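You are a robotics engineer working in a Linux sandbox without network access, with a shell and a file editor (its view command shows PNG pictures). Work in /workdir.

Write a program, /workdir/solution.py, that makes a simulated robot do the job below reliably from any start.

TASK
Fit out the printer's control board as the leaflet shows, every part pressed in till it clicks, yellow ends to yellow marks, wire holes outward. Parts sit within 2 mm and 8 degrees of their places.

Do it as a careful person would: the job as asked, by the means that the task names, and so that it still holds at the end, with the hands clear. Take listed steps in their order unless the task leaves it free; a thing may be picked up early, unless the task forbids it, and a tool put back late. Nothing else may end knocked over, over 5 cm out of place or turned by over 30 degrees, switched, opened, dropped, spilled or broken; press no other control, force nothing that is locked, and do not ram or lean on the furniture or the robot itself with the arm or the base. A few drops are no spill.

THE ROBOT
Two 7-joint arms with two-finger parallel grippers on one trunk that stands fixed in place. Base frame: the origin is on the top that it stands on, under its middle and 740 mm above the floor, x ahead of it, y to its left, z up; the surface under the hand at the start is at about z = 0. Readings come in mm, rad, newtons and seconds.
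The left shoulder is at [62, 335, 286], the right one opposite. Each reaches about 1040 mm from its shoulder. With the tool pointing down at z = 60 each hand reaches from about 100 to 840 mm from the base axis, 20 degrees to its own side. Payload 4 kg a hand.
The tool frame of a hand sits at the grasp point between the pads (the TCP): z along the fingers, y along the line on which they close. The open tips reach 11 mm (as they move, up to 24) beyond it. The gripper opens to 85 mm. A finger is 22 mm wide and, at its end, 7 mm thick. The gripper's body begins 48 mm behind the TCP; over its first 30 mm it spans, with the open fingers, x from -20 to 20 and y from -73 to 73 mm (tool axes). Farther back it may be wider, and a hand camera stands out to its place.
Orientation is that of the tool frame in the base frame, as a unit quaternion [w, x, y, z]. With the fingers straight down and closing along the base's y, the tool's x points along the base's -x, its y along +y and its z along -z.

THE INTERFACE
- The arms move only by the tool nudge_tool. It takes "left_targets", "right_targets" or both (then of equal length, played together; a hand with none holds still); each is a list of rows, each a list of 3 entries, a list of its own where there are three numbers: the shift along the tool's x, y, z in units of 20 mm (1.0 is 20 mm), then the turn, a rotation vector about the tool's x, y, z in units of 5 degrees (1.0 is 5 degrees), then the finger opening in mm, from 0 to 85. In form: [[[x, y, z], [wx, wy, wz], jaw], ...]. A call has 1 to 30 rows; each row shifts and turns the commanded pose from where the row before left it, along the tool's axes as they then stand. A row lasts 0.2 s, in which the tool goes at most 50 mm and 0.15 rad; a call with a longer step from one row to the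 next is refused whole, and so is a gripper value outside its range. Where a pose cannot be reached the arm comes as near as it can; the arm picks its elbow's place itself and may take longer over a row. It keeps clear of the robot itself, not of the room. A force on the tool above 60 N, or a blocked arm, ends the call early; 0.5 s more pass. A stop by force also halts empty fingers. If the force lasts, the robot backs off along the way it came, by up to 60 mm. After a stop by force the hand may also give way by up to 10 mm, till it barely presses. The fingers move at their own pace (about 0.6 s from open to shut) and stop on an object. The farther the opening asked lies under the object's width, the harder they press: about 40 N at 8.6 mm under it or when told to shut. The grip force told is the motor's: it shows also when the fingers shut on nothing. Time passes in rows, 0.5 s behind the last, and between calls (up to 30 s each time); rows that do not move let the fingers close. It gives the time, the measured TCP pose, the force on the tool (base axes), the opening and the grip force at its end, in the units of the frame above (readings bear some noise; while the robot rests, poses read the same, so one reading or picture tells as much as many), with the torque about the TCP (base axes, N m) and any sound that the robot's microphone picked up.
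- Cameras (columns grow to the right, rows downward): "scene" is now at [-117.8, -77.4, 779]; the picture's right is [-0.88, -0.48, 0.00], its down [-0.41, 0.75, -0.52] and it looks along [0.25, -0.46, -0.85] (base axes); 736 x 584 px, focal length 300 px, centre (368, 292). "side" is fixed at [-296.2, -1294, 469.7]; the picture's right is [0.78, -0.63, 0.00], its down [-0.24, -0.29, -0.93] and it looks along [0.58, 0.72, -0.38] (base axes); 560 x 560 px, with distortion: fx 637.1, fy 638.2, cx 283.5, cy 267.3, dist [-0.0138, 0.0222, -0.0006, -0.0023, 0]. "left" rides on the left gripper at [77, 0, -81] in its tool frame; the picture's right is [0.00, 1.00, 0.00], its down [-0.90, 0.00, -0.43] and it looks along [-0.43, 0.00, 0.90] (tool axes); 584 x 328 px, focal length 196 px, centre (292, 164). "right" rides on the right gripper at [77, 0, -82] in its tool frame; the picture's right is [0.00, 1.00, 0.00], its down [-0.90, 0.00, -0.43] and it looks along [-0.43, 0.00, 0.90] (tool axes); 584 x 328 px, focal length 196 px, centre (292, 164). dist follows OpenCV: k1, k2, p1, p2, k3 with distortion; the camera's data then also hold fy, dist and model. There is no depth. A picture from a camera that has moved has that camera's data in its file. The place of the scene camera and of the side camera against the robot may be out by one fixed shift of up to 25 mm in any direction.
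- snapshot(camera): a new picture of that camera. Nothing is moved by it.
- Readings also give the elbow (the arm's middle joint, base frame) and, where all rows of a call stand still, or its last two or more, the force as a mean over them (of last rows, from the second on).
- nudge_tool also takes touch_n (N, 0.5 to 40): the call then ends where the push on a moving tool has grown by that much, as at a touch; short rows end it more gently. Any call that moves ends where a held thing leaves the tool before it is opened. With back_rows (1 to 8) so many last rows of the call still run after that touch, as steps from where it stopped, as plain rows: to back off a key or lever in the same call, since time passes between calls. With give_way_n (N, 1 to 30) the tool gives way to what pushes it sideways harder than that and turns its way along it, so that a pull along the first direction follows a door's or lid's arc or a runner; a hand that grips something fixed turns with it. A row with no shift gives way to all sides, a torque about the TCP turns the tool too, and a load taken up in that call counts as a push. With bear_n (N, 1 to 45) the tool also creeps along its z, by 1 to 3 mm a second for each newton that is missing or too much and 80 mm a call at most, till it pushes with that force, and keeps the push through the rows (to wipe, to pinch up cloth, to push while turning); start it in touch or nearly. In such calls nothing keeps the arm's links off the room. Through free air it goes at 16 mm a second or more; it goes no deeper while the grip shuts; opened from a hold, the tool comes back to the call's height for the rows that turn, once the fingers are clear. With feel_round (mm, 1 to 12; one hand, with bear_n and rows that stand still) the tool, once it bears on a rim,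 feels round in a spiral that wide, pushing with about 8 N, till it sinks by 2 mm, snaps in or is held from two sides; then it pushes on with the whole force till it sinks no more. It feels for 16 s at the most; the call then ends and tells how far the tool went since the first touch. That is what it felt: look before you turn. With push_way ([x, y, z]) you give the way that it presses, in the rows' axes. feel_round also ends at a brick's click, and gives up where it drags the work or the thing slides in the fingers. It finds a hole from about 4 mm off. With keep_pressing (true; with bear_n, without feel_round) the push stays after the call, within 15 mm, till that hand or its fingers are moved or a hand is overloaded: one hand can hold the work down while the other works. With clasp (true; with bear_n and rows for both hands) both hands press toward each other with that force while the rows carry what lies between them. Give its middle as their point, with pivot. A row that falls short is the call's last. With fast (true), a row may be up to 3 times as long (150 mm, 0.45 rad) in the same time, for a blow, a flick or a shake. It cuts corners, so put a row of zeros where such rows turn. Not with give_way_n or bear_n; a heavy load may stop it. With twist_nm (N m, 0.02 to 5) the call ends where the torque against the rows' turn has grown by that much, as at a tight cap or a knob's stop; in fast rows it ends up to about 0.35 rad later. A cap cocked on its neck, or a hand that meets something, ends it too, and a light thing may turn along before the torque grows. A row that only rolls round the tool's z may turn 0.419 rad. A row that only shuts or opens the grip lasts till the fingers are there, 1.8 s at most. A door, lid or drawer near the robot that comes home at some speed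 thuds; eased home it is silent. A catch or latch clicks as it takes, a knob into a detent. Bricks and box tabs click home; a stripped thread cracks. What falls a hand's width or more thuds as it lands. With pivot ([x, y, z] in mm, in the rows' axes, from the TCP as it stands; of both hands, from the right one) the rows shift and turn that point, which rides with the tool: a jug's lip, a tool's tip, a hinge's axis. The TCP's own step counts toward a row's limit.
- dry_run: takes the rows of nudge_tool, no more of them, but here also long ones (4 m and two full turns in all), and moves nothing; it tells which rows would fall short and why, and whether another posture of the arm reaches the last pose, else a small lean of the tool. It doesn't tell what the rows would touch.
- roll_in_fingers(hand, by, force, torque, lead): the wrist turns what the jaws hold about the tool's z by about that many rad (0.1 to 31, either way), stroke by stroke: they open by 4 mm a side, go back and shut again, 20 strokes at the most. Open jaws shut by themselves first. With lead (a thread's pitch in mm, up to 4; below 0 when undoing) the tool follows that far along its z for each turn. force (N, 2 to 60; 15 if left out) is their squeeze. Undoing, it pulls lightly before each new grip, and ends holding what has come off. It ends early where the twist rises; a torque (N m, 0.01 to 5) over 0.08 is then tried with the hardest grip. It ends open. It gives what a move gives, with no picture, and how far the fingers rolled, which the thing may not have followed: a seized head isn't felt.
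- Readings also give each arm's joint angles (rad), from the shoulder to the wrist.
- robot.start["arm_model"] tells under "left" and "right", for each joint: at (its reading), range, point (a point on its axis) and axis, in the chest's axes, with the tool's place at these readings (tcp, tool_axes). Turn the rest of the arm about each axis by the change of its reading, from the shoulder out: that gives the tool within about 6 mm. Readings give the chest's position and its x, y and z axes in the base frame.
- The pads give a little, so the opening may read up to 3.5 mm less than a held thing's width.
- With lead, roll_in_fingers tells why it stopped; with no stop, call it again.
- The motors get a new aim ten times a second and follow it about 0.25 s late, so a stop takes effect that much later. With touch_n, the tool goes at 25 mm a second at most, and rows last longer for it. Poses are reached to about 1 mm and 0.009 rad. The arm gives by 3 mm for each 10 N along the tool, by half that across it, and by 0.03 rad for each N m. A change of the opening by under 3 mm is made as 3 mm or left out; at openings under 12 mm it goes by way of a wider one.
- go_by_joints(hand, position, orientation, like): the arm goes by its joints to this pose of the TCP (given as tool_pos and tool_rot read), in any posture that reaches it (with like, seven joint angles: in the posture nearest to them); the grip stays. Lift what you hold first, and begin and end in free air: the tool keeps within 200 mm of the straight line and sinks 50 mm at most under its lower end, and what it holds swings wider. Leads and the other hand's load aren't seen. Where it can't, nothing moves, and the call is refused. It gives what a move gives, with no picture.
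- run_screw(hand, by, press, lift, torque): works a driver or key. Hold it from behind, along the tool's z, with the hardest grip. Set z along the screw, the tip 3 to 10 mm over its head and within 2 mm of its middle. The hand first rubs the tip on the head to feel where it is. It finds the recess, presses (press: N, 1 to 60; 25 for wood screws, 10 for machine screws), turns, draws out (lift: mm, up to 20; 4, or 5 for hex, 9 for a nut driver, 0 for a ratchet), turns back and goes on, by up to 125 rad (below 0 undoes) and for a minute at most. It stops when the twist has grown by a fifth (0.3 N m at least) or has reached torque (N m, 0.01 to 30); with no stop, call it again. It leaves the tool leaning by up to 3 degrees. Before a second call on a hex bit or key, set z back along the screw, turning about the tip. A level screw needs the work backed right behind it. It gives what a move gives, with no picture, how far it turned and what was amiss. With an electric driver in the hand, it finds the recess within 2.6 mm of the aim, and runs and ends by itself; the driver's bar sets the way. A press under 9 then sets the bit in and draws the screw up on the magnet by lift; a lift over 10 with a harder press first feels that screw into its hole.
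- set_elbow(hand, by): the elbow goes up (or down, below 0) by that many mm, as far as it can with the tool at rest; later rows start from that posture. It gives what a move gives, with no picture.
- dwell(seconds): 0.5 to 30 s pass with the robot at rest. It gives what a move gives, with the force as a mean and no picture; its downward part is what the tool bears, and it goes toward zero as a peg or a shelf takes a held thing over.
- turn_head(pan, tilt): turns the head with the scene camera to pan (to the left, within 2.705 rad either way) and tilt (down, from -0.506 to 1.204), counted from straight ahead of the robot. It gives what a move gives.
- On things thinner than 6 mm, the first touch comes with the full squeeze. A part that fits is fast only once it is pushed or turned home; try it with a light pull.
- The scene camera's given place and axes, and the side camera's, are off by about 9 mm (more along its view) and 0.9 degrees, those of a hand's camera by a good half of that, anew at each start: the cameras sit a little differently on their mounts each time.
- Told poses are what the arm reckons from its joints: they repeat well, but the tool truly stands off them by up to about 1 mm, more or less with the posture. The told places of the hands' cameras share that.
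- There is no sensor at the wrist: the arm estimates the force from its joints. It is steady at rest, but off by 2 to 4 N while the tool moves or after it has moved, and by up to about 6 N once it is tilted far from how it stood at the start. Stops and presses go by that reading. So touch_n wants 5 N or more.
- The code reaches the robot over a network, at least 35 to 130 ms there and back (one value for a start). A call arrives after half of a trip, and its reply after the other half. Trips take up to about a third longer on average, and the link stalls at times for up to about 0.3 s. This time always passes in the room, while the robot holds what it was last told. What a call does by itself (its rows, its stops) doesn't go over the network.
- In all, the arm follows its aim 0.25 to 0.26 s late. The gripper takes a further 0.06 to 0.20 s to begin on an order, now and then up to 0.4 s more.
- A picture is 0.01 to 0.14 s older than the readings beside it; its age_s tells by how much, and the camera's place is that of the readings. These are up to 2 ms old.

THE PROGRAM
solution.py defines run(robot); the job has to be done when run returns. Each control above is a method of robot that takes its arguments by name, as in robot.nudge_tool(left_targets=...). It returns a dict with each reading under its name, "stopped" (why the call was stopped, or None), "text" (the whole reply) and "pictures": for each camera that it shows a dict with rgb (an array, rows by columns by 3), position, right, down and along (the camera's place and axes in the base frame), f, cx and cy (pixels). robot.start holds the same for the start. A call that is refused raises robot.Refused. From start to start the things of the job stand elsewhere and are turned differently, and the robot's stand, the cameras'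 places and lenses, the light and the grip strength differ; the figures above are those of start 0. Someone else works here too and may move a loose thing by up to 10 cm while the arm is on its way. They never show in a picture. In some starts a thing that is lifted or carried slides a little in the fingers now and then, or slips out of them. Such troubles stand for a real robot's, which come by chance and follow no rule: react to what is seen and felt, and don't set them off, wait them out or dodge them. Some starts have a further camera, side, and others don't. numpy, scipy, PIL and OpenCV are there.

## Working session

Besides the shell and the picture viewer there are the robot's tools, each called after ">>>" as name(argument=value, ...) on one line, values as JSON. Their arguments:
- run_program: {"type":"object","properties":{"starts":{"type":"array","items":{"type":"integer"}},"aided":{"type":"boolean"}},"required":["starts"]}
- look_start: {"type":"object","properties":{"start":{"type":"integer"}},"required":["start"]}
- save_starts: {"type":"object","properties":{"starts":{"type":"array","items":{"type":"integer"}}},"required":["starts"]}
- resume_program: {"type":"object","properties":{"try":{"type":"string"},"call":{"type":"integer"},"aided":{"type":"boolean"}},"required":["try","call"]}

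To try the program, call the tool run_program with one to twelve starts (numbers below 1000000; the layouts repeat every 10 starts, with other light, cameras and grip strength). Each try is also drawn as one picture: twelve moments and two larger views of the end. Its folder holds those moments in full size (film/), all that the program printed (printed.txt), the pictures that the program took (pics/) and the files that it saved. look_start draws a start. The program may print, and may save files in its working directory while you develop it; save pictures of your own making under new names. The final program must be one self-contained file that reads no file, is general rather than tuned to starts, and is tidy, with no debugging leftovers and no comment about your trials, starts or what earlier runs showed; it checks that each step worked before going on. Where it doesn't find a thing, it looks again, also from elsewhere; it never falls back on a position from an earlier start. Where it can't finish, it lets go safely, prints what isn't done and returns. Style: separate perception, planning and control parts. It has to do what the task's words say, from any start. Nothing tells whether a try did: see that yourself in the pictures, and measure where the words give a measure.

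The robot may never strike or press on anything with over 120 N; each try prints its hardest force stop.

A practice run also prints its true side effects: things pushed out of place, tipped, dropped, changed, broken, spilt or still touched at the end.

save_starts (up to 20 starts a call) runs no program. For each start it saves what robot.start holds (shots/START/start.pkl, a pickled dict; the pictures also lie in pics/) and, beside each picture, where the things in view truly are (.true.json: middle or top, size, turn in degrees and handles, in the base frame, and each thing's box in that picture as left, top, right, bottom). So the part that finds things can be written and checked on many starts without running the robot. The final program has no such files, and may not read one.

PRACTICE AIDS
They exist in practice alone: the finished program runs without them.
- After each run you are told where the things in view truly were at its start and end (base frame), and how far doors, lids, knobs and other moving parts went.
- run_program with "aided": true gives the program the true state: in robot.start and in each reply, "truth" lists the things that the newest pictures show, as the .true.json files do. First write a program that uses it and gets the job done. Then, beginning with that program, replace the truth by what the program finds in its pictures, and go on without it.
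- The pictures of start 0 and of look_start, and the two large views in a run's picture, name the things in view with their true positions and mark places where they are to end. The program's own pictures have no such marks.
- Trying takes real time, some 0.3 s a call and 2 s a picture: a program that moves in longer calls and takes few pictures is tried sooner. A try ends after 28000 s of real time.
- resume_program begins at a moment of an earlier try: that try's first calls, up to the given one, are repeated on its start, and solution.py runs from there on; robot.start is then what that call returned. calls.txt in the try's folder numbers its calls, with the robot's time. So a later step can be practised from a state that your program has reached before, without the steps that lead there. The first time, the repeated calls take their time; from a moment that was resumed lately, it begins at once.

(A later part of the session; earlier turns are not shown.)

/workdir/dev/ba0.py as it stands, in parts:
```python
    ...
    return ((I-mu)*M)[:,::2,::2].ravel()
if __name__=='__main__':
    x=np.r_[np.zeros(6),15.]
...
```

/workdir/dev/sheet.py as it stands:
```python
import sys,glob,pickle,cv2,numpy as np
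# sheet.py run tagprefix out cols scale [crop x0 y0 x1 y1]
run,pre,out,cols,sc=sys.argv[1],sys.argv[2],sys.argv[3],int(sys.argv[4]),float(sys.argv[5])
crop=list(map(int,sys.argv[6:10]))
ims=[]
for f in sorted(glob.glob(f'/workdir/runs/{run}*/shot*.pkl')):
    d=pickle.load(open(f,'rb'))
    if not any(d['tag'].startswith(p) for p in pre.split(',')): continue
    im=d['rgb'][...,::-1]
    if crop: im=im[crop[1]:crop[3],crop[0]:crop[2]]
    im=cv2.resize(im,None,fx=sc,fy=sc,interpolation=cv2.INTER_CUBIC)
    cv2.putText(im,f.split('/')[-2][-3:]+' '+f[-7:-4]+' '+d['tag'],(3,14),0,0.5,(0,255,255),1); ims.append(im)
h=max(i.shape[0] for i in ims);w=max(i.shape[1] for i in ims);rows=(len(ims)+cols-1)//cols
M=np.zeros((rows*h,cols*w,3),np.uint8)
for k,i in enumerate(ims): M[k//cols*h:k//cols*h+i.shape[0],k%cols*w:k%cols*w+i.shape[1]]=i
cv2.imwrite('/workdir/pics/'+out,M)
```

>>> run_program(starts=[0])

```text
start 0: the program ran to its end; ended at 202 s after 85 calls; force stops 8, the hardest at 78 N; side effects: none; picture: runs/007_start0/film.png
truly, at the start (base frame, mm): stepper driver middle [417.0, -192.0, 7.0], turned 49.0 degrees; stepper driver middle [424.0, -365.0, 7.0], turned 24.0 degrees; stepper driver middle [408.0, -408.0, 11.0], turned 83.0 degrees; stepper driver middle [322.0, -328.0, 11.0], turned 50.0 degrees; extruder driver middle [333.0, -113.0, 7.0], turned -85.0 degrees; blade fuse middle [375.0, -690.0, 3.0], turned 108.0 degrees; blade fuse middle [358.0, -499.0, 3.0], turned -17.0 degrees; blade fuse middle [181.0, -902.0, 3.0], turned -89.0 degrees; wide terminal block middle [367.0, -305.0, 7.0], turned -101.0 degrees; wide terminal block middle [89.0, -889.0, 7.0], turned 110.0 degrees; narrow terminal block middle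 [114.0, -608.0, 6.0], turned 147.0 degrees; narrow terminal block middle [346.0, -608.0, 6.0], turned 30.0 degrees; plug-in relay middle [92.0, -133.0, 8.0], turned -164.0 degrees; radio module middle [45.0, -510.0, 8.0], turned 140.0 degrees; fan bridge middle [383.0, -822.0, 16.0], turned -95.0 degrees; parts holder middle [220.0, -720.0, 7.0], turned -90.0 degrees
truly, at the end (base frame, mm): stepper driver middle [417.0, -192.0, 7.0], turned 49.0 degrees; stepper driver middle [424.0, -365.0, 7.0], turned 24.0 degrees; stepper driver middle [408.0, -408.0, 11.0], turned 83.0 degrees; stepper driver middle [322.0, -328.0, 11.0], turned 50.0 degrees; extruder driver middle [333.0, -113.0, 7.0], turned -85.0 degrees; blade fuse middle [375.0, -690.0, 3.0], turned 108.0 degrees; blade fuse middle [358.0, -499.0, 3.0], turned -17.0 degrees; blade fuse middle [181.0, -902.0, 3.0], turned -89.0 degrees; wide terminal block middle [367.0, -305.0, 7.0], turned -101.0 degrees; wide terminal block middle [89.0, -889.0, 7.0], turned 110.0 degrees; narrow terminal block middle [114.0, -608.0, 6.0], turned 147.0 degrees; narrow terminal block middle [346.0, -608.0, 6.0], turned 30.0 degrees; plug-in relay middle [92.0, -133.0, 8.0], turned -164.0 degrees; radio module middle [45.0, -510.0, 8.0], turned 140.0 degrees; fan bridge middle [311.0, -837.0, 16.0], turned -103.0 degrees; parts holder middle [220.0, -720.0, 7.0], turned -90.0 degrees
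.3] [-8.84 -3.79 -0.23] stopped in row 3 (right hand): the force on the tool passed its limit at 67 N (the readings are from after the stop); the commanded pose is now the measured one F [-1.2, 3.1, 5.5] gap 84.7 [] 1.1
move right [ 385.47 -822.     41.21] err [ 52.13 -40.4  118.39] [-11.09   2.77  -1.  ] stopped in row 4 (right hand): the force on the tool passed its limit at 72 N (the readings are from after the stop); the commanded pose is now the measured one F [-1.6, -0.2, 1.1] gap 85.8 [] 1.0
move right [ 383.  -797.    38.5] err [-0.2 -1.4  2.7] [-0.08  0.24  0.  ] None F [-1.1, -0.3, 6.8] gap 85.0 [] 1.0
move right [ 382.8 -798.4  150. ] err [-0.9  0.5 -3.2] [ 0.16 -0.32  0.16] None F [-0.5, -0.2, 0.2] gap 85.0 [] 0.8
no ik right [ 168.  -480.    68.5]
move right [ 245.   -515.34   43.59] err [5.3  3.34 0.21] [ 0.67 -0.47  1.39] None F [11.8, 6.4, 1.2] gap 86.1 [] 1.2
move right [ 245.   -555.34   33.59] err [ 5.8  24.04  7.31] [ 4.   -0.46 -1.68] None F [12.4, 33.9, 11.0] gap 85.0 [] 0.6
no ik right [ 218.32 -480.     56.37]
move right [ 250.8 -531.3  150. ] err [   1.3   -3.2 -105.5] [-2.5   0.86  0.04] stopped in row 2 (right hand): the force on the tool passed its limit at 60 N (the readings are from after the stop); the commanded pose is now the measured one F [1.1, -0.6, -0.9] gap 84.7 [] 0.7
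no ik right [ 213.  -430.    53.5]
no ik right [ 173.  -530.    53.5]
no ik right [ 173.  -430.    53.5]
move right [ 231.45 -551.45   37.08] err [0.45 1.05 3.52] [ 0.74 -0.24  0.09] None F [-1.6, 1.5, 12.7] gap 86.1 [] 0.6
move right [ 201.55 -491.55   29.07] err [ 27.45 -44.95  11.43] [-6.61 -5.36  1.24] stopped in row 2 (right hand): the force on the tool passed its limit at 60 N (the readings are from after the stop); the commanded pose is now the measured one F [-0.6, 0.2, 5.7] gap 86.1 [] 0.9
move right [ 280.   -436.33   24.07] err [-1.    0.63 18.73] [0.74 0.93 0.29] stopped in row 3 (right hand): the force on the tool passed its limit at 60 N (the readings are from after the stop); the commanded pose is now the measured one F [0.8, -1.1, 4.3] gap 85.8 [] 0.7
move right [ 200.   -416.82   27.92] err [ 64.4  -17.28  12.18] [-6.34 -0.19  0.45] stopped in row 2 (right hand): the force on the tool passed its limit at 60 N (the readings are from after the stop); the commanded pose is now the measured one F [0.7, -0.8, 5.9] gap 86.1 [] 0.7
no ik right [  25.72 -465.81   59.75]
no ik right [  11.38 -504.37   43.11]
no ik right [  74.56 -499.22   43.11]
```

```bash
cd /workdir/dev; python3 sheet.py 007 grip,mast,finger a.png 3 1.1; python3 sheet.py 007 bridge,leaf b.png 3 1.1
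```

```text
(no output)
```

View /workdir/pics/a.png

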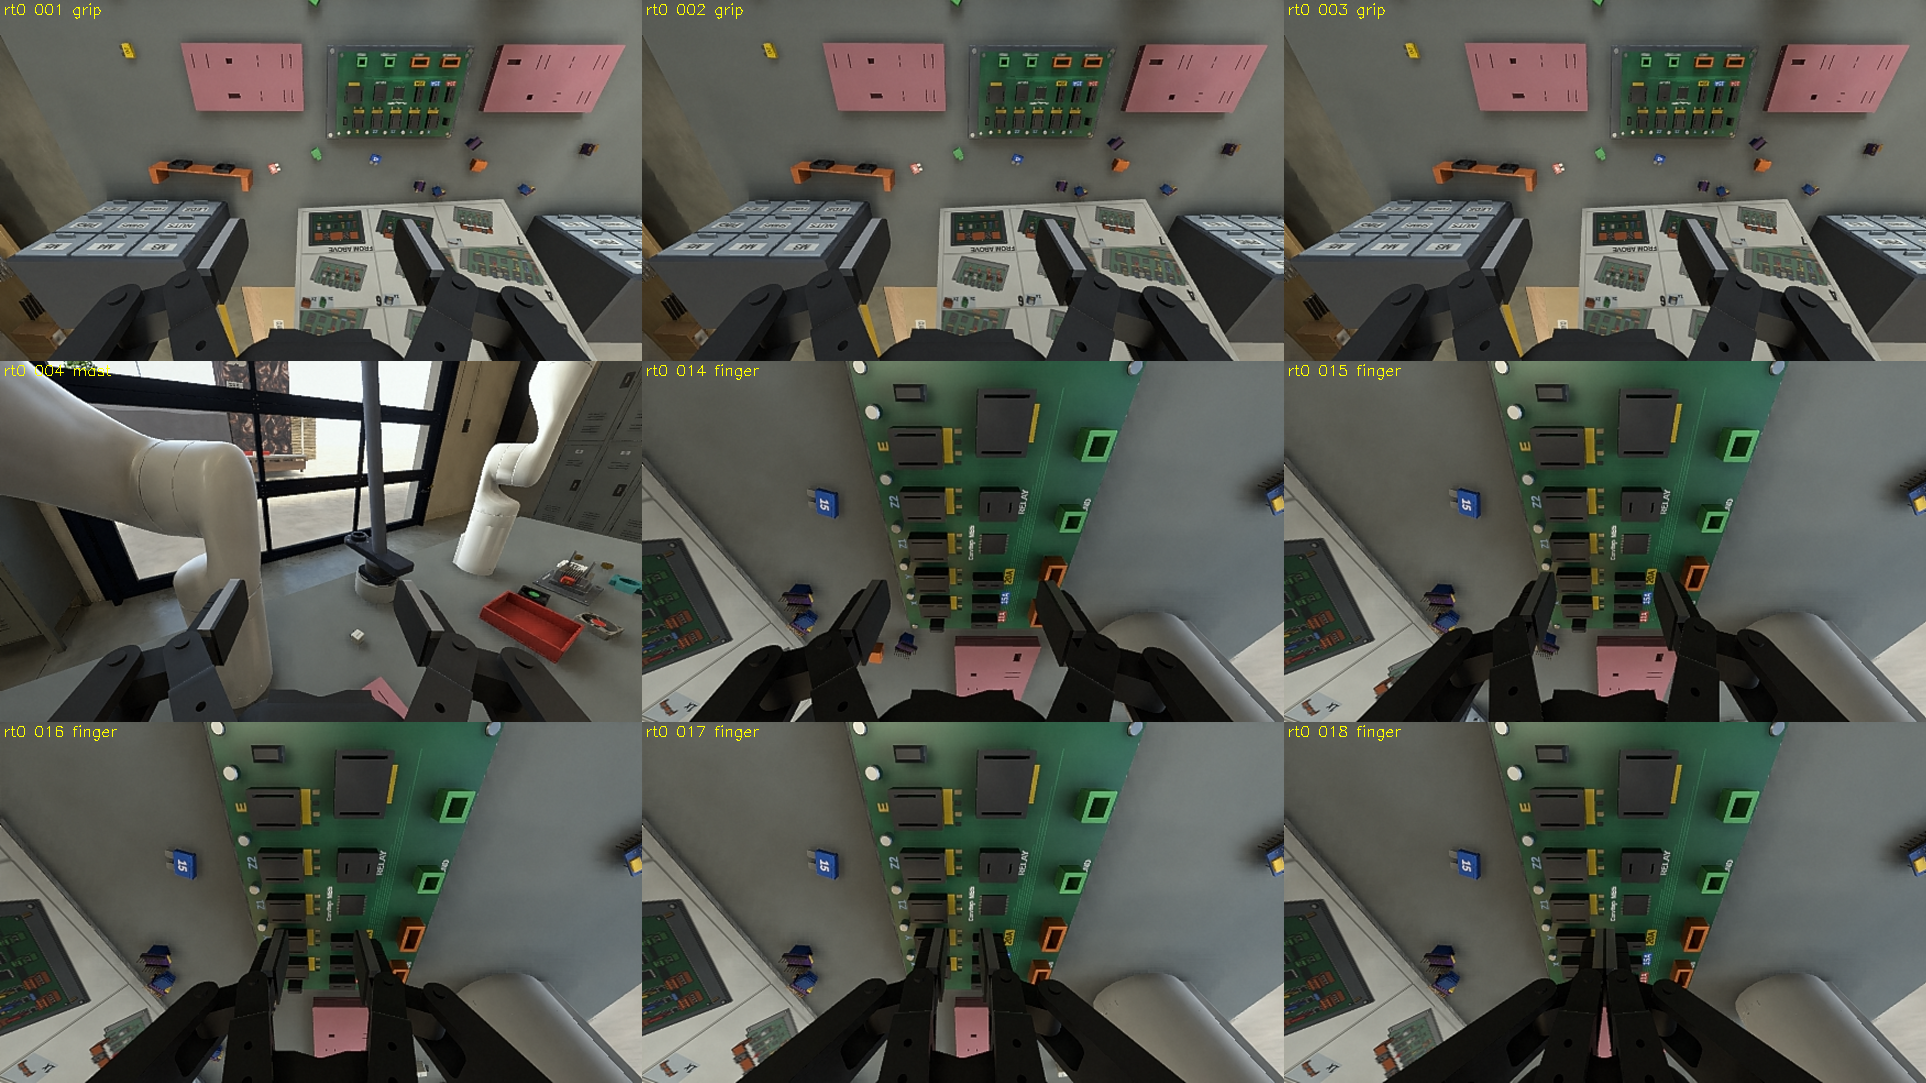

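View /workdir/pics/b.png

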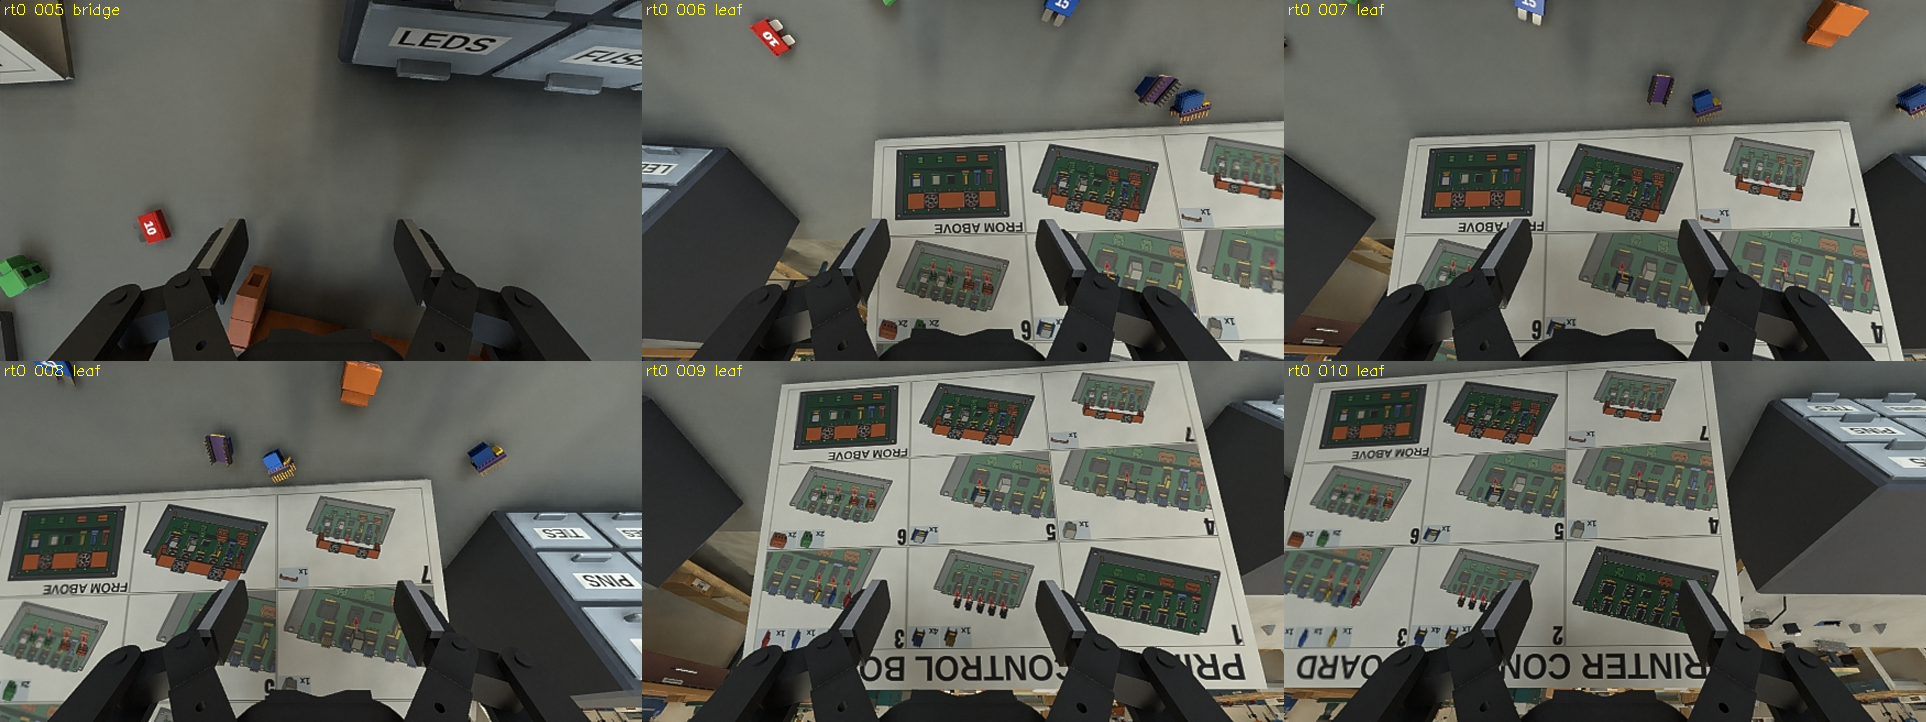

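```bash
mkdir -p /workdir/src; cd /workdir/src; cat > a_base.py <<'E'
"""Fits out the printer's control board: drivers, fuses, relay, radio, terminal blocks, fan bridge.

Parts of the program, in order: geometry, shapes of the things, perception, planning, control.
Lengths are in mm. A pose is a 4x4 matrix; a part's own z points up when it sits on the board.
"""
import itertools
from dataclasses import dataclass, field

import cv2
import numpy as np
from scipy import ndimage
from scipy.spatial.transform import Rotation

# ======================================================================================
# Geometry
# ======================================================================================

EX, EY, EZ = np.eye(3)


def pose(rot=None, pos=(0, 0, 0)):
    out = np.eye(4)
    if rot is not None:
        out[:3, :3] = rot
    out[:3, 3] = pos
    return out


def shift(x, y=None, z=None):
    return pose(pos=x if y is None else (x, y, z))


def turn(axis, degrees):
    return pose(Rotation.from_rotvec(np.asarray(axis, float) * np.radians(degrees)).as_matrix())


def inverse(t):
    return pose(t[:3, :3].T, -t[:3, :3].T @ t[:3, 3])


def apply(t, points):
    return np.asarray(points) @ t[:3, :3].T + t[:3, 3]


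def twist(v):
    """The pose of a small motion: a shift, then a rotation vector."""
    return pose(Rotation.from_rotvec(v[3:]).as_matrix(), v[:3])


def untwist(t):
    return np.r_[t[:3, 3], Rotation.from_matrix(t[:3, :3]).as_rotvec()]


def apart(a, b):
    """Distance in mm and angle in degrees between two poses."""
    v = untwist(inverse(a) @ b)
    return np.linalg.norm(v[:3]), np.degrees(np.linalg.norm(v[3:]))


def blend(a, b, share):
    rot = Rotation.from_matrix(a[:3, :3].T @ b[:3, :3]).as_rotvec()
    return pose(a[:3, :3] @ Rotation.from_rotvec(rot * share).as_matrix(),
                a[:3, 3] + share * (b[:3, 3] - a[:3, 3]))


def unit(v):
    return v / np.linalg.norm(v)


def tool_pointing(azimuth, lean):
    """Tool with its camera on the side `azimuth`; lean > 0 tips the wrist toward the camera."""
    return turn(EZ, azimuth) @ turn(EY, lean) @ turn(EX, 180)
E
cat > c_fit.py <<'E'


# ======================================================================================
# Perception: drawing shapes and fitting them to pictures
# ======================================================================================

@dataclass
class View:
    """A picture, its camera's pose and what the hand was doing."""
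    rgb: np.ndarray
    camera: np.ndarray
    f: float
    centre: np.ndarray
    blur: float = 0.7
    tool: np.ndarray = None
    gap: float = 85.0
    hand: str = ''
    free: np.ndarray = None

    def project(self, points):
        p = apply(inverse(self.camera), points)
        return self.centre + self.f * p[..., :2] / np.maximum(p[..., 2:], 1.0)

    def rays(self, pixels):
        p = (np.asarray(pixels, float) - self.centre) / self.f
        return np.concatenate([p, np.ones_like(p[..., :1])], -1) @ self.camera[:3, :3].T

    def on_plane(self, pixels, z):
        r = self.rays(pixels)
        return self.camera[:3, 3] + r * ((z - self.camera[2, 3]) / np.minimum(r[..., 2:], -1e-3))

    def window(self, points, margin):
        """The pixel box (left, top, right, bottom) around these points."""
        uv = self.project(points)
        size = self.rgb.shape[1::-1]
        low = np.clip(np.floor(uv.min(0)) - margin, 0, size)
        high = np.clip(np.ceil(uv.max(0)) + margin, 0, size)
        return np.r_[low, high].astype(int)


def crop(image, window):
    return image[window[1]:window[3], window[0]:window[2]]


def smooth(image, sigma):
    return cv2.GaussianBlur(image, (0, 0), sigma, borderType=cv2.BORDER_REPLICATE).reshape(image.shape)


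def fill_in(image, weight, sigma):
    """Smooth estimate of the image from the pixels that carry weight."""
    stack = np.dstack([image * weight[..., None], weight]).astype(np.float32)
    small = cv2.resize(stack, None, fx=.25, fy=.25, interpolation=cv2.INTER_AREA)
    wide = cv2.resize(smooth(small, sigma), stack.shape[1::-1])
    stack = smooth(stack, sigma) + 0.01 * wide + 1e-6 * stack.mean((0, 1))
    return stack[..., :3] / np.maximum(stack[..., 3:], 1e-12)


def draw(view, window, bodies, fine=1):
    """Paints (shape, pose) bodies in order; gives face numbers per pixel and a table of the faces.

    A table row holds the body, the face's shade group, its material and its plane of inverse depth.
    """
    ids = np.zeros(((window[3] - window[1]) * fine, (window[2] - window[0]) * fine), np.uint16)
    table = [(-1, 0, -1, 0, 0, 0)]
    origin = (view.centre - window[:2] + 0.5) * fine - 0.5
    for body, (shape, at) in enumerate(bodies):
        seen = inverse(view.camera) @ at
        eye = inverse(seen)[:3, 3]
        corners = apply(seen, shape.corners)
        uv = origin + view.f * fine * corners[..., :2] / np.maximum(corners[..., 2:], 1.0)
        shown = (corners[..., 2].min(1) > 5) & (uv.max(1) > 0).all(1) & (uv.min(1) < ids.shape[::-1]).all(1)
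        uv = (uv * 16).astype(np.float32)
        height = np.stack([eye - shape.low, eye - shape.high], -1).reshape(-1, 6)
        facing = (height * (-1, 1, -1, 1, -1, 1) > 0.01) & shape.has_face
        for box in shape.back_to_front(eye):
            if not shown[box]:
                continue
            hull = None
            if shape.hulls[box] is not None:
                p = apply(seen, shape.hulls[box])
                hull = cv2.convexHull(((origin + view.f * fine * p[:, :2] / p[:, 2:]) * 16).astype(np.float32))
            for face in np.flatnonzero(facing[box]):
                polygon = uv[box, FACE_CORNERS[face]]
                if hull is not None:
                    polygon = cv2.intersectConvexConvex(polygon, hull)[1]
                    if polygon is None:
                        continue
                cv2.fillConvexPoly(ids, np.rint(polygon).astype(np.int32), len(table), cv2.LINE_8, 4)
                table.append((body, 1 + 1000 * body + 6 * shape.group[box] + face, shape.material[box],
                              *(-seen[:3, face // 2] / height[box, face])))
    return ids, np.array(table)


class Comparison:
    """A drawing of bodies, coloured to match a window of a picture, and what is left over."""

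    def __init__(self, view, window, bodies, soften=0.0, fine=3, backdrop=None, true_colours=False):
        self.view, self.window, self.bodies = view, window, bodies
        self.sigma = float(np.hypot(view.blur, soften))
        image = np.ascontiguousarray(crop(view.rgb, window))
        self.image = smooth(image, soften) if soften else image
        ids, self.table = draw(view, window, bodies, fine)
        self.ids = ids[fine // 2::fine, fine // 2::fine]
        _, first, label = np.unique(self.table[:, 1], return_index=True, return_inverse=True)
        self.materials = self.table[first, 2].astype(int)
        h, w, k = *image.shape[:2], len(first)
        cell = (np.arange(h * fine)[:, None] // fine * w + np.arange(w * fine) // fine) * k
        cover = np.bincount((cell + label[ids]).ravel(), minlength=h * w * k).astype(np.float32)
        self.cover = smooth(cover.reshape(h, w, k), self.sigma) / fine ** 2
        self.trust = np.clip(1 - 4 * self.cover[..., self.materials == MATERIAL['any']].sum(-1), 0, 1)
        if view.free is not None:
            self.trust = self.trust * crop(view.free, window)
        self._colour(backdrop, true_colours)

    def _colour(self, backdrop, true_colours):
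        """Flat colours for the faces; smooth ones for the background and the circuit board."""
        self.drawn = np.zeros_like(self.image)
        flat = (self.materials >= 0) & (self.materials != MATERIAL['pcb'])
        for ground in (self.materials < 0, self.materials == MATERIAL['pcb']):
            if ground.any():
                share = self.cover[..., ground].sum(-1)
                pure = np.clip(share * 25 - 24, 0, 1) * self.trust
                if backdrop is not None and ground[0]:
                    pure = pure * crop(backdrop, self.window)
                self.drawn += share[..., None] * fill_in(self.image, pure + 1e-9, 2 + self.sigma)
        a = self.cover[..., flat].reshape(-1, flat.sum())
        rows = np.flatnonzero(a.sum(1) > 0.02)
        rest = (self.image - self.drawn).reshape(-1, 3)[rows]
        usual = COLOURS[self.materials[flat]] * 0.8
        weight = self.trust.ravel()[rows]
        colours = usual
        for _ in range(2):
            aw = a[rows].T * weight
            colours = np.linalg.solve(aw @ a[rows] + 0.3 * np.eye(len(usual)), aw @ rest + 0.3 * usual)
            weight = self.trust.ravel()[rows] / (1 + ((rest - a[rows] @ colours) ** 2).sum(1) / 0.5 ** 2)
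        if true_colours:
            colours = nearest_shade(colours, self.materials[flat])
        self.colours = dict(zip(np.flatnonzero(flat), colours))
        self.drawn += (a @ colours.astype(np.float32)).reshape(self.image.shape)
        self.left = self.image - self.drawn
        self.error = (self.left ** 2).sum(-1)

    def cost(self, scale=0.3):
        return float((np.log1p(self.error / scale ** 2) * self.trust).sum())

    def normal_equations(self, body, scale=0.25):
        """For a small motion of one body, in its own frame."""
        h, w = self.ids.shape
        u, v = np.meshgrid((np.arange(w) + self.window[0] - self.view.centre[0]) / self.view.f,
                           (np.arange(h) + self.window[1] - self.view.centre[1]) / self.view.f)
        plane = (self.table[:, 3:] * (self.table[:, :1] == body))[self.ids]
        near = (plane[..., 0] * u + plane[..., 1] * v + plane[..., 2]).astype(np.float32)
        near = cv2.dilate(near, np.ones((2 * int(1.5 * self.sigma + 1) + 1,) * 2, np.uint8))
        du, dv = (cv2.Sobel(self.drawn, cv2.CV_32F, i, 1 - i, ksize=1) / 2 for i in (1, 0))
        use = (near > 0) & ((du ** 2 + dv ** 2).sum(-1) > (0.03 / self.sigma) ** 2) & (self.trust > 0)
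        u, v, near, du, dv = u[use], v[use], near[use], du[use], dv[use]
        to_body = inverse(self.bodies[body][1]) @ self.view.camera
        points = apply(to_body, np.c_[u, v, np.ones_like(u)] / near[:, None])
        slope = np.stack([du, dv, -du * u[:, None] - dv * v[:, None]], -1)
        slope = -(self.view.f * near)[:, None, None] * slope @ to_body[:3, :3].T
        jacobian = np.concatenate([slope, np.cross(points[:, None], slope)], -1).reshape(-1, 6)
        weight = np.repeat(self.trust[use] / (scale ** 2 + self.error[use]), 3) / max(1.0, self.sigma ** 2)
        weighted = jacobian.T * weight
        return weighted @ jacobian, weighted @ self.left[use].ravel()


def fit_pose(shape, start, views, softens, prior=None, scenery=None, windows=None, **options):
    """Refines a shape's pose in the views. prior(pose) gives an offset and its stiffness.

    Returns the pose, its information matrix (in the shape's frame) and the last comparisons.
    """
    at = start
    for soften in softens:
        for _ in range(4):
            info, pull, seen = np.zeros((6, 6)), np.zeros(6), []
            for i, view in enumerate(views):
                window = windows[i] if windows else view.window(apply(at, shape.outline), int(7 + 3 * soften))
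                if min(window[2:] - window[:2]) < 8:
                    continue
                bodies = (scenery[i] if scenery else []) + [(shape, at)]
                seen.append(Comparison(view, window, bodies, soften, 2 if soften > 1 else 3, **options))
                h, g = seen[-1].normal_equations(len(bodies) - 1)
                info, pull = info + h, pull + g
            stiffness = np.diag([1e-2] * 3 + [1.0] * 3)
            if prior:
                offset, held = prior(at)
                stiffness, pull = stiffness + held, pull - held @ offset
            step = np.linalg.solve(info + stiffness, pull)
            size = np.linalg.norm(step[:3]) + shape.radius * np.linalg.norm(step[3:])
            at = at @ twist(step * min(1, (3 + 3 * soften) / (size + 1e-9)))
            if size < 0.06 + 0.3 * soften:
                break
    return at, info, seen


def held_near(anchor, mm, degrees):
    """A prior that holds a pose near `anchor`, by so much along and about the base's axes."""
    spread = np.r_[np.broadcast_to(mm, 3), np.radians(np.broadcast_to(degrees, 3))]

    def prior(at):
        axes = np.kron(np.eye(2), at[:3, :3])
        return -untwist(inverse(at) @ anchor), axes.T @ np.diag(spread ** -2.0) @ axes
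    return prior
E
cat > b_shapes.py <<'E'


# ======================================================================================
# Shapes of the things
# ======================================================================================

# Colour against the bench top's grey, least and most brightness, most white sheen.
PALETTE = {
    'any': ((1.0, 1.0, 1.0), 0.0, 3.0, 0.0),
    'pcb': ((0.42, 0.85, 0.55), 0.4, 1.4, 0.4),
    'black': ((0.5, 0.5, 0.5), 0.1, 1.5, 0.0),
    'hole': ((0.2, 0.2, 0.2), 0.1, 2.5, 0.0),
    'metal': ((1.4, 1.4, 1.4), 0.4, 1.8, 0.0),
    'white': ((1.8, 1.75, 1.65), 0.5, 1.3, 0.0),
    'yellow': ((1.8, 1.5, 0.3), 0.5, 1.3, 0.5),
    'gold': ((1.5, 1.1, 0.3), 0.3, 1.4, 0.3),
    'red': ((1.6, 0.3, 0.25), 0.5, 1.4, 0.6),
    'blue': ((0.35, 0.65, 1.5), 0.5, 1.4, 0.6),
    'navy': ((0.25, 0.5, 1.0), 0.25, 1.6, 0.3),
    'purple': ((0.65, 0.35, 0.95), 0.35, 1.4, 0.3),
    'orange': ((1.9, 1.0, 0.45), 0.4, 1.3, 0.4),
    'green': ((0.8, 1.55, 0.8), 0.35, 1.3, 0.4),
    'pink': ((1.6, 1.0, 1.15), 0.35, 1.3, 0.2),
    'pins': ((1.1, 0.9, 0.55), 0.25, 1.8, 0.4),
}
MATERIAL = {name: i for i, name in enumerate(PALETTE)}
COLOURS = np.array([v[0] for v in PALETTE.values()], np.float32)
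SHADES = np.array([v[1:] for v in PALETTE.values()], np.float32)
CORNER_BITS = np.array(list(itertools.product((0, 1), repeat=3)))
FACE_CORNERS = np.array([[0, 1, 3, 2], [4, 5, 7, 6], [0, 1, 5, 4], [2, 3, 7, 6], [0, 2, 6, 4], [1, 3, 7, 5]])


def nearest_shade(colours, materials):
    """The nearest look that a material can take, lit or shaded and with some sheen."""
    base, (least, most, sheen) = COLOURS[materials], np.moveaxis(SHADES[materials], -1, 0)
    tint = base - base.mean(-1, keepdims=True)
    scale = np.clip((colours * tint).sum(-1) / ((tint ** 2).sum(-1) + 1e-6), least, most)
    white = np.clip(colours.mean(-1) - scale * base.mean(-1), 0, sheen)[..., None]
    scale = np.clip(((colours - white) * base).sum(-1) / (base ** 2).sum(-1), least, most)
    return scale[..., None] * base + white


@dataclass
class Box:
    """Middle in x and y, size in x and y, bottom and top. A box with a `face` is a print on it."""
    material: str
    x: float
    y: float
    dx: float
    dy: float
    z0: float
    z1: float
    bevel: float = 0.0
    taper: tuple = (0.0, 0.0, 0.0)
    face: int = None
    group: str = ''

    def hull(self, low, high):
        """Corner points of the box with its bevels and its pointed lower end."""
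        if not self.bevel and not any(self.taper):
            return None
        points = []
        for bits in CORNER_BITS:
            corner, inward = np.where(bits, high, low), 1 - 2 * bits
            cuts = (1 - np.eye(3)) * self.bevel
            if any(self.taper) and not bits[2]:
                cuts = np.array([[*self.taper[:2], 0], [self.bevel, 0, self.taper[2]], [0, self.bevel, self.taper[2]]])
            points.extend(corner + inward * cuts)
        return np.array(points)


def mark(material, x, y, dx, dy, z, group=''):
    return Box(material, x, y, dx, dy, z, z + 0.01, face=5, group=group)


class Shape:
    """A rigid thing made of boxes that can be painted back to front."""

    def __init__(self, boxes):
        self.boxes = boxes
        self.low = np.array([(b.x - b.dx / 2, b.y - b.dy / 2, b.z0) for b in boxes])
        self.high = np.array([(b.x + b.dx / 2, b.y + b.dy / 2, b.z1) for b in boxes])
        self.corners = np.where(CORNER_BITS, self.high[:, None], self.low[:, None])
        self.outline = np.where(CORNER_BITS, self.high.max(0), self.low.min(0))
        self.radius = np.linalg.norm(self.outline[-1] - self.outline[0]) / 2
        self.hulls = [b.hull(low, high) for b, low, high in zip(boxes, self.low, self.high)]
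        self.has_face = np.array([[b.face in (None, face) for face in range(6)] for b in boxes])
        self.material = [MATERIAL[b.material] for b in boxes]
        names = [b.material + b.group for b in boxes]
        self.group = [names.index(name) for name in names]
        self.tree = self._split(np.arange(len(boxes)))

    def _split(self, members):
        if len(members) == 1:
            return int(members[0])
        best = None
        for axis in range(3):
            order = members[np.argsort(self.low[members, axis] + self.high[members, axis])]
            below = np.maximum.accumulate(self.high[order, axis])[:-1]
            above = np.minimum.accumulate(self.low[order, axis][::-1])[::-1][1:]
            score = np.minimum(above - below + 1e-6, 0) - 1e-9 * np.abs(np.arange(len(below)) - len(below) / 2)
            i = int(score.argmax())
            if best is None or score[i] > best[0]:
                best = (score[i], axis, (above[i] + below[i]) / 2, order[:i + 1], order[i + 1:])
        return best[1], best[2], self._split(best[3]), self._split(best[4])

    def back_to_front(self, eye):
        stack = [self.tree]
        while stack:
            node = stack.pop()
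            if isinstance(node, int):
                yield node
            else:
                stack.extend(node[2:] if eye[node[0]] < node[1] else node[:1:-1])
E
cd ../dev; cat > load.py <<'E'
"""executes the src files in one namespace (development)"""
import glob,pickle,os,time
def _load(g,upto='z'):
    for f in sorted(glob.glob('/workdir/src/*.py')):
        if os.path.basename(f)[0]<=upto: exec(compile(open(f).read(),f,'exec'),g)
_load(globals())
np.set_printoptions(precision=2,suppress=True,linewidth=170)
_a=np.radians(25.5)
NOM=pose(np.array([[0,1,0],[-np.cos(_a),0,-np.sin(_a)],[-np.sin(_a),0,np.cos(_a)]]).T,(77,0,-81.5))
def shots(run,tags=None):
    D=[pickle.load(open(f,'rb')) for f in sorted(glob.glob(f'/workdir/runs/{run}*/shot*.pkl'))]
    return [d for d in D if tags is None or d['tag'] in tags.split(',')]
def told(d):
    u,_,v=np.linalg.svd(np.c_[d['right'],d['down'],d['along']]); return pose(u@v,d['position'])
def mkview(d,corr=np.eye(4),blur=.6,grey=None):
    rgb=d['rgb'].astype('f')
    if grey is None:
        hsv=cv2.cvtColor(d['rgb'],cv2.COLOR_RGB2HSV)[:190]; m=(hsv[...,1]<45)&(hsv[...,2]>60)&(hsv[...,2]<170)
        grey=np.median(rgb[:190][m],0)
    free=np.ones(rgb.shape[:2],'f');free[190:]=0
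    T=told(d)
    return View(rgb/np.float32(grey),T@corr,d['f'],np.array([d['cx']-.5,d['cy']-.5]),blur,T@inverse(NOM),d['state'][d['hand']+'_finger_gap'],d['hand'],free)
def show(cs,out,scale=4,cols=2,size=None):
    ims=[]
    for c in cs:
        im=np.hstack([c.image,c.drawn,1+c.left*c.trust[...,None]*1.5]);s=scale if size is None else size/c.image.shape[0]
        ims.append(cv2.resize((np.clip(im/2.2,0,1)**.8*255).astype('u1')[...,::-1],None,fx=s,fy=s,interpolation=cv2.INTER_CUBIC))
    tile(ims,out,cols)
def tile(ims,out,cols):
    h=max(i.shape[0] for i in ims);w=max(i.shape[1] for i in ims);rows=(len(ims)+cols-1)//cols
    M=np.zeros((rows*h,cols*w,3),np.uint8)
    for k,i in enumerate(ims): M[k//cols*h:k//cols*h+i.shape[0],k%cols*w:k%cols*w+i.shape[1]]=i
    cv2.imwrite('/workdir/pics/'+out,M)
E
cat > board_fit.py <<'E'
from load import *
P0=dict(bx=60,by=92,dX=34,dP=29,dW=16,dL=21,dH=8,dS=6.35,dsL=18,dsW=1.3,mX=20.5,mL=4,mW=16,
 rX=-3.5,rY=-68,rL=25,rW=25,rH=8,rS=11,rsL=20,rmX=-18,rmL=3.5,rmW=16,
 eX=-5,eY=-28,eL=20,eW=17,eH=8,eS=5,esL=7,esW=1.3,cX=-6,cY=0,cL=16,cH=1.5,
 fX=-5,f1=30.5,f2=53,f3=76,fL=22,fW=9,fH=9,fS=4.6,fsL=6,fsW=1.3,lX=-20,lL=6.5,lW=15,
 tX=-46,t1=-60,t2=-21,t3=21,t4=62,tL=11,tH=9,nW=11,wW=22,tT=2,pX=35,pY=82,pL=9,pW=6,pH=8)
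def board(P):
    g=type('o',(),P);B=[Box('pcb',0,0,2*g.bx,2*g.by,-1.6,0)]
    for i in range(5):
        y=(i-2)*g.dP
        B+=[Box('black',g.dX,y,g.dL,g.dW,0,g.dH,group='d%d'%i),mark('yellow',g.mX,y,g.mL,g.mW,0),mark('any',16,y,3.6,18,0),mark('any',50,y,7,10,0),Box('any',53,y-14.5,7,7,0,7)]
        B+=[mark('hole',g.dX,y+s*g.dS,g.dsL,g.dsW,g.dH) for s in(-1,1)]
    B+=[Box('black',g.rX,g.rY,g.rL,g.rW,0,g.rH,group='r'),mark('yellow',g.rmX,g.rY,g.rmL,g.rmW,0)]+[mark('hole',g.rX,g.rY+s*g.rS,g.rsL,g.dsW,g.rH) for s in(-1,1)]
    B+=[Box('black',g.eX,g.eY,g.eL,g.eW,0,g.eH,group='e'),mark('any',-20,g.eY,5,18,0)]+[mark('hole',g.eX+s*g.eS,g.eY,g.esW,g.esL,g.eH) for s in(-1,1)]
    B+=[Box('black',g.cX,g.cY,g.cL,g.cL,0,g.cH,group='c'),mark('any',8,0,6,30,0)]
    for y,m in((g.f1,'yellow'),(g.f2,'blue'),(g.f3,'red')):
        B+=[Box('black',g.fX,y,g.fL,g.fW,0,g.fH,group='f'),mark(m,g.lX,y,g.lL,g.lW,0,'l'),mark('any',g.lX,y,2,9,.01)]+[mark('hole',g.fX+s*g.fS,y,g.fsL,g.fsW,g.fH) for s in(-1,1)]
    for y,m,w in((g.t1,'green',g.nW),(g.t2,'green',g.nW),(g.t3,'orange',g.wW),(g.t4,'orange',g.wW)):
        B+=[Box(m,g.tX,y,g.tL,w,0,g.tH),mark('hole',g.tX,y,g.tL-2*g.tT,w-2*g.tT,g.tH,m),mark('any',-56,y,4,22,0)]
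    B+=[Box('black',g.pX,s*g.pY,g.pL,g.pW,0,g.pH,group='p') for s in(-1,1)]
    B+=[Box('any',s*56,t*88,6,6,0,2) for s in(-1,1) for t in(-1,1)]
    return Shape(B)
if __name__=='__main__':
    x=np.load('x0.npy');corr=twist(np.r_[x[:3],x[3:6]/200])
    D=shots('004','board,near,low')+shots('007','board')+shots('005_start0','board')
    V=[mkview(d,corr) for d in D]
    P=dict(P0);T=[shift(245,-480,25.5)]*len(V)
    keys=[k for k in P if k not in('dX',)]
    for rnd in range(7):
        S=board(P);t=time.time();C=[]
        for i,v in enumerate(V):
            T[i],_,c=fit_pose(S,T[i],[v],[2,1,0] if rnd==0 else [0]);C.append(c[0])
        print(rnd,sum(c.cost() for c in C),time.time()-t)
        H=0;G=0
        for v,Ti,c in zip(V,T,C):
            def img(S,Ti):
                ids,tab=draw(v,c.window,[(S,Ti)],6)
                lab=np.searchsorted(np.unique(c.table[:,1]),tab[:,1]).clip(0,len(c.materials)-1)
                lut=np.array([c.colours.get(l,COLOURS[1]*.8 if c.materials[l]==1 else np.ones(3)*.8) for l in range(len(c.materials))],'f')[lab]
                lut[tab[:,2]==0]=COLOURS[1]*.8
                return smooth(np.dstack([cv2.resize(lut[:,k][ids],None,fx=1/6,fy=1/6,interpolation=cv2.INTER_AREA) for k in range(3)]),c.sigma)
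            if (V.index(v) if 0 else 0): pass
            w=np.repeat((c.trust/(.06+c.error)).ravel(),3)
            base=img(S,Ti)
            J=[((img(board({**P,k:P[k]+.3*(-1)**rnd}),Ti)-base)/(.3*(-1)**rnd)).ravel() for k in keys]
            J+=[((img(S,Ti@twist(e*s))-base)/.2).ravel() for e,s in zip(np.eye(6),[.2]*3+[.003]*3)]
            J=np.array(J);h=(J*w)@J.T;gg=(J*w)@c.left.ravel();n=len(keys)
            K=h[:n,n:]@np.linalg.inv(h[n:,n:]);H=H+h[:n,:n]-K@h[n:,:n];G=G+gg[:n]-K@gg[n:]
        reg=np.eye(n)*20;reg[keys.index('dP'),keys.index('dP')]=1e9
        d=np.linalg.solve(H+reg,G)
        for k,e in zip(keys,d): P[k]+=float(np.clip(e*1.3,-.8,.8))
        print(' '.join(f'{k}={P[k]:.2f}' for k in P),flush=True) if rnd>=5 else print(np.abs(d).max(),flush=True)
        pickle.dump((P,T),open('board.pkl','wb'))
    for Ti in T: print(untwist(Ti)*[1,1,1,57,57,57])
    show([C[k] for k in(0,3,8,11)],'a.png',1.1,1)
E
time timeout 570 python3 board_fit.py
```

```text
0 157720.65185546875 13.989094257354736
0.5336032709207085
1 141045.57275390625 4.48547887802124
0.4104477369711802
2 128225.70092773438 4.47163200378418
0.43910364037091554
3 117071.845703125 4.889143943786621
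0.24792188621354327
4 110592.88427734375 3.887498617172241
0.22695292139142859
5 105940.91040039062 4.195320129394531
bx=59.85 by=92.42 dX=34.00 dP=29.00 dW=17.28 dL=21.96 dH=8.33 dS=6.17 dsL=17.08 dsW=0.85 mX=20.74 mL=4.17 mW=15.56 rX=-3.94 rY=-67.59 rL=23.18 rW=26.02 rH=8.13 rS=10.63 rsL=18.05 rmX=-17.88 rmL=4.23 rmW=15.49 eX=-5.89 eY=-28.93 eL=21.17 eW=17.45 eH=7.59 eS=5.81 esL=5.96 esW=0.81 cX=-6.08 cY=0.33 cL=15.65 cH=0.95 fX=-4.09 f1=29.23 f2=52.40 f3=75.61 fL=21.08 fW=9.03 fH=8.47 fS=4.46 fsL=5.15 fsW=0.76 lX=-19.46 lL=6.29 lW=14.91 tX=-46.40 t1=-59.93 t2=-21.32 t3=21.22 t4=63.64 tL=11.39 tH=9.39 nW=12.57 wW=22.48 tT=2.28 pX=34.82 pY=81.50 pL=10.30 pW=6.17 pH=8.58
6 104405.37133789062 2.7079122066497803
bx=59.82 by=92.45 dX=34.00 dP=29.00 dW=17.22 dL=22.09 dH=8.23 dS=6.13 dsL=17.13 dsW=0.85 mX=20.59 mL=4.10 mW=15.52 rX=-4.12 rY=-67.66 rL=23.05 rW=26.01 rH=8.09 rS=10.62 rsL=17.98 rmX=-18.05 rmL=4.14 rmW=15.50 eX=-6.04 eY=-29.06 eL=21.17 eW=17.35 eH=7.59 eS=5.79 esL=5.95 esW=0.80 cX=-6.18 cY=0.22 cL=15.58 cH=0.92 fX=-4.17 f1=29.11 f2=52.27 f3=75.44 fL=21.02 fW=8.84 fH=8.45 fS=4.41 fsL=5.10 fsW=0.76 lX=-19.55 lL=6.31 lW=14.80 tX=-46.55 t1=-59.98 t2=-21.36 t3=21.20 t4=63.70 tL=11.41 tH=9.39 nW=12.64 wW=22.52 tT=2.27 pX=34.71 pY=81.47 pL=10.44 pW=6.20 pH=8.60
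[ 243.87 -479.33   27.19    0.04    0.14    0.31]
[ 244.58 -479.99   25.     -0.44    0.41    0.35]
[ 245.23 -479.58   25.2    -0.17    0.15    0.34]
[ 245.27 -479.05   26.15    0.03   -0.1     0.32]
[ 244.74 -479.52   25.53   -0.35    0.19    0.39]
[ 244.84 -480.04   25.49   -0.29    0.39    0.33]
[ 245.21 -480.83   26.53    0.09   -0.21    0.09]
[ 243.61 -480.65   23.66   -0.44    0.28    0.38]
[ 243.37 -478.54   23.66   -0.46    0.24    0.27]
[ 244.71 -482.06   24.61   -0.38    0.12    0.37]
[ 245.73 -480.73   23.58   -0.16    0.4     0.43]
[ 246.03 -478.68   23.72   -0.39    0.39    0.39]
[ 246.55 -477.06   24.01   -0.34    0.47    0.38]
[ 244.03 -479.26   25.22    0.31    0.13    0.25]
[ 246.66 -481.68   24.41   -0.39   -0.      0.34]
[ 246.21 -481.38   24.81   -0.26    0.43    0.34]
[ 244.38 -480.2    26.01    0.28    0.59    0.17]
real	4m50.808s
user	5m38.064s
sys	0m9.950s
```

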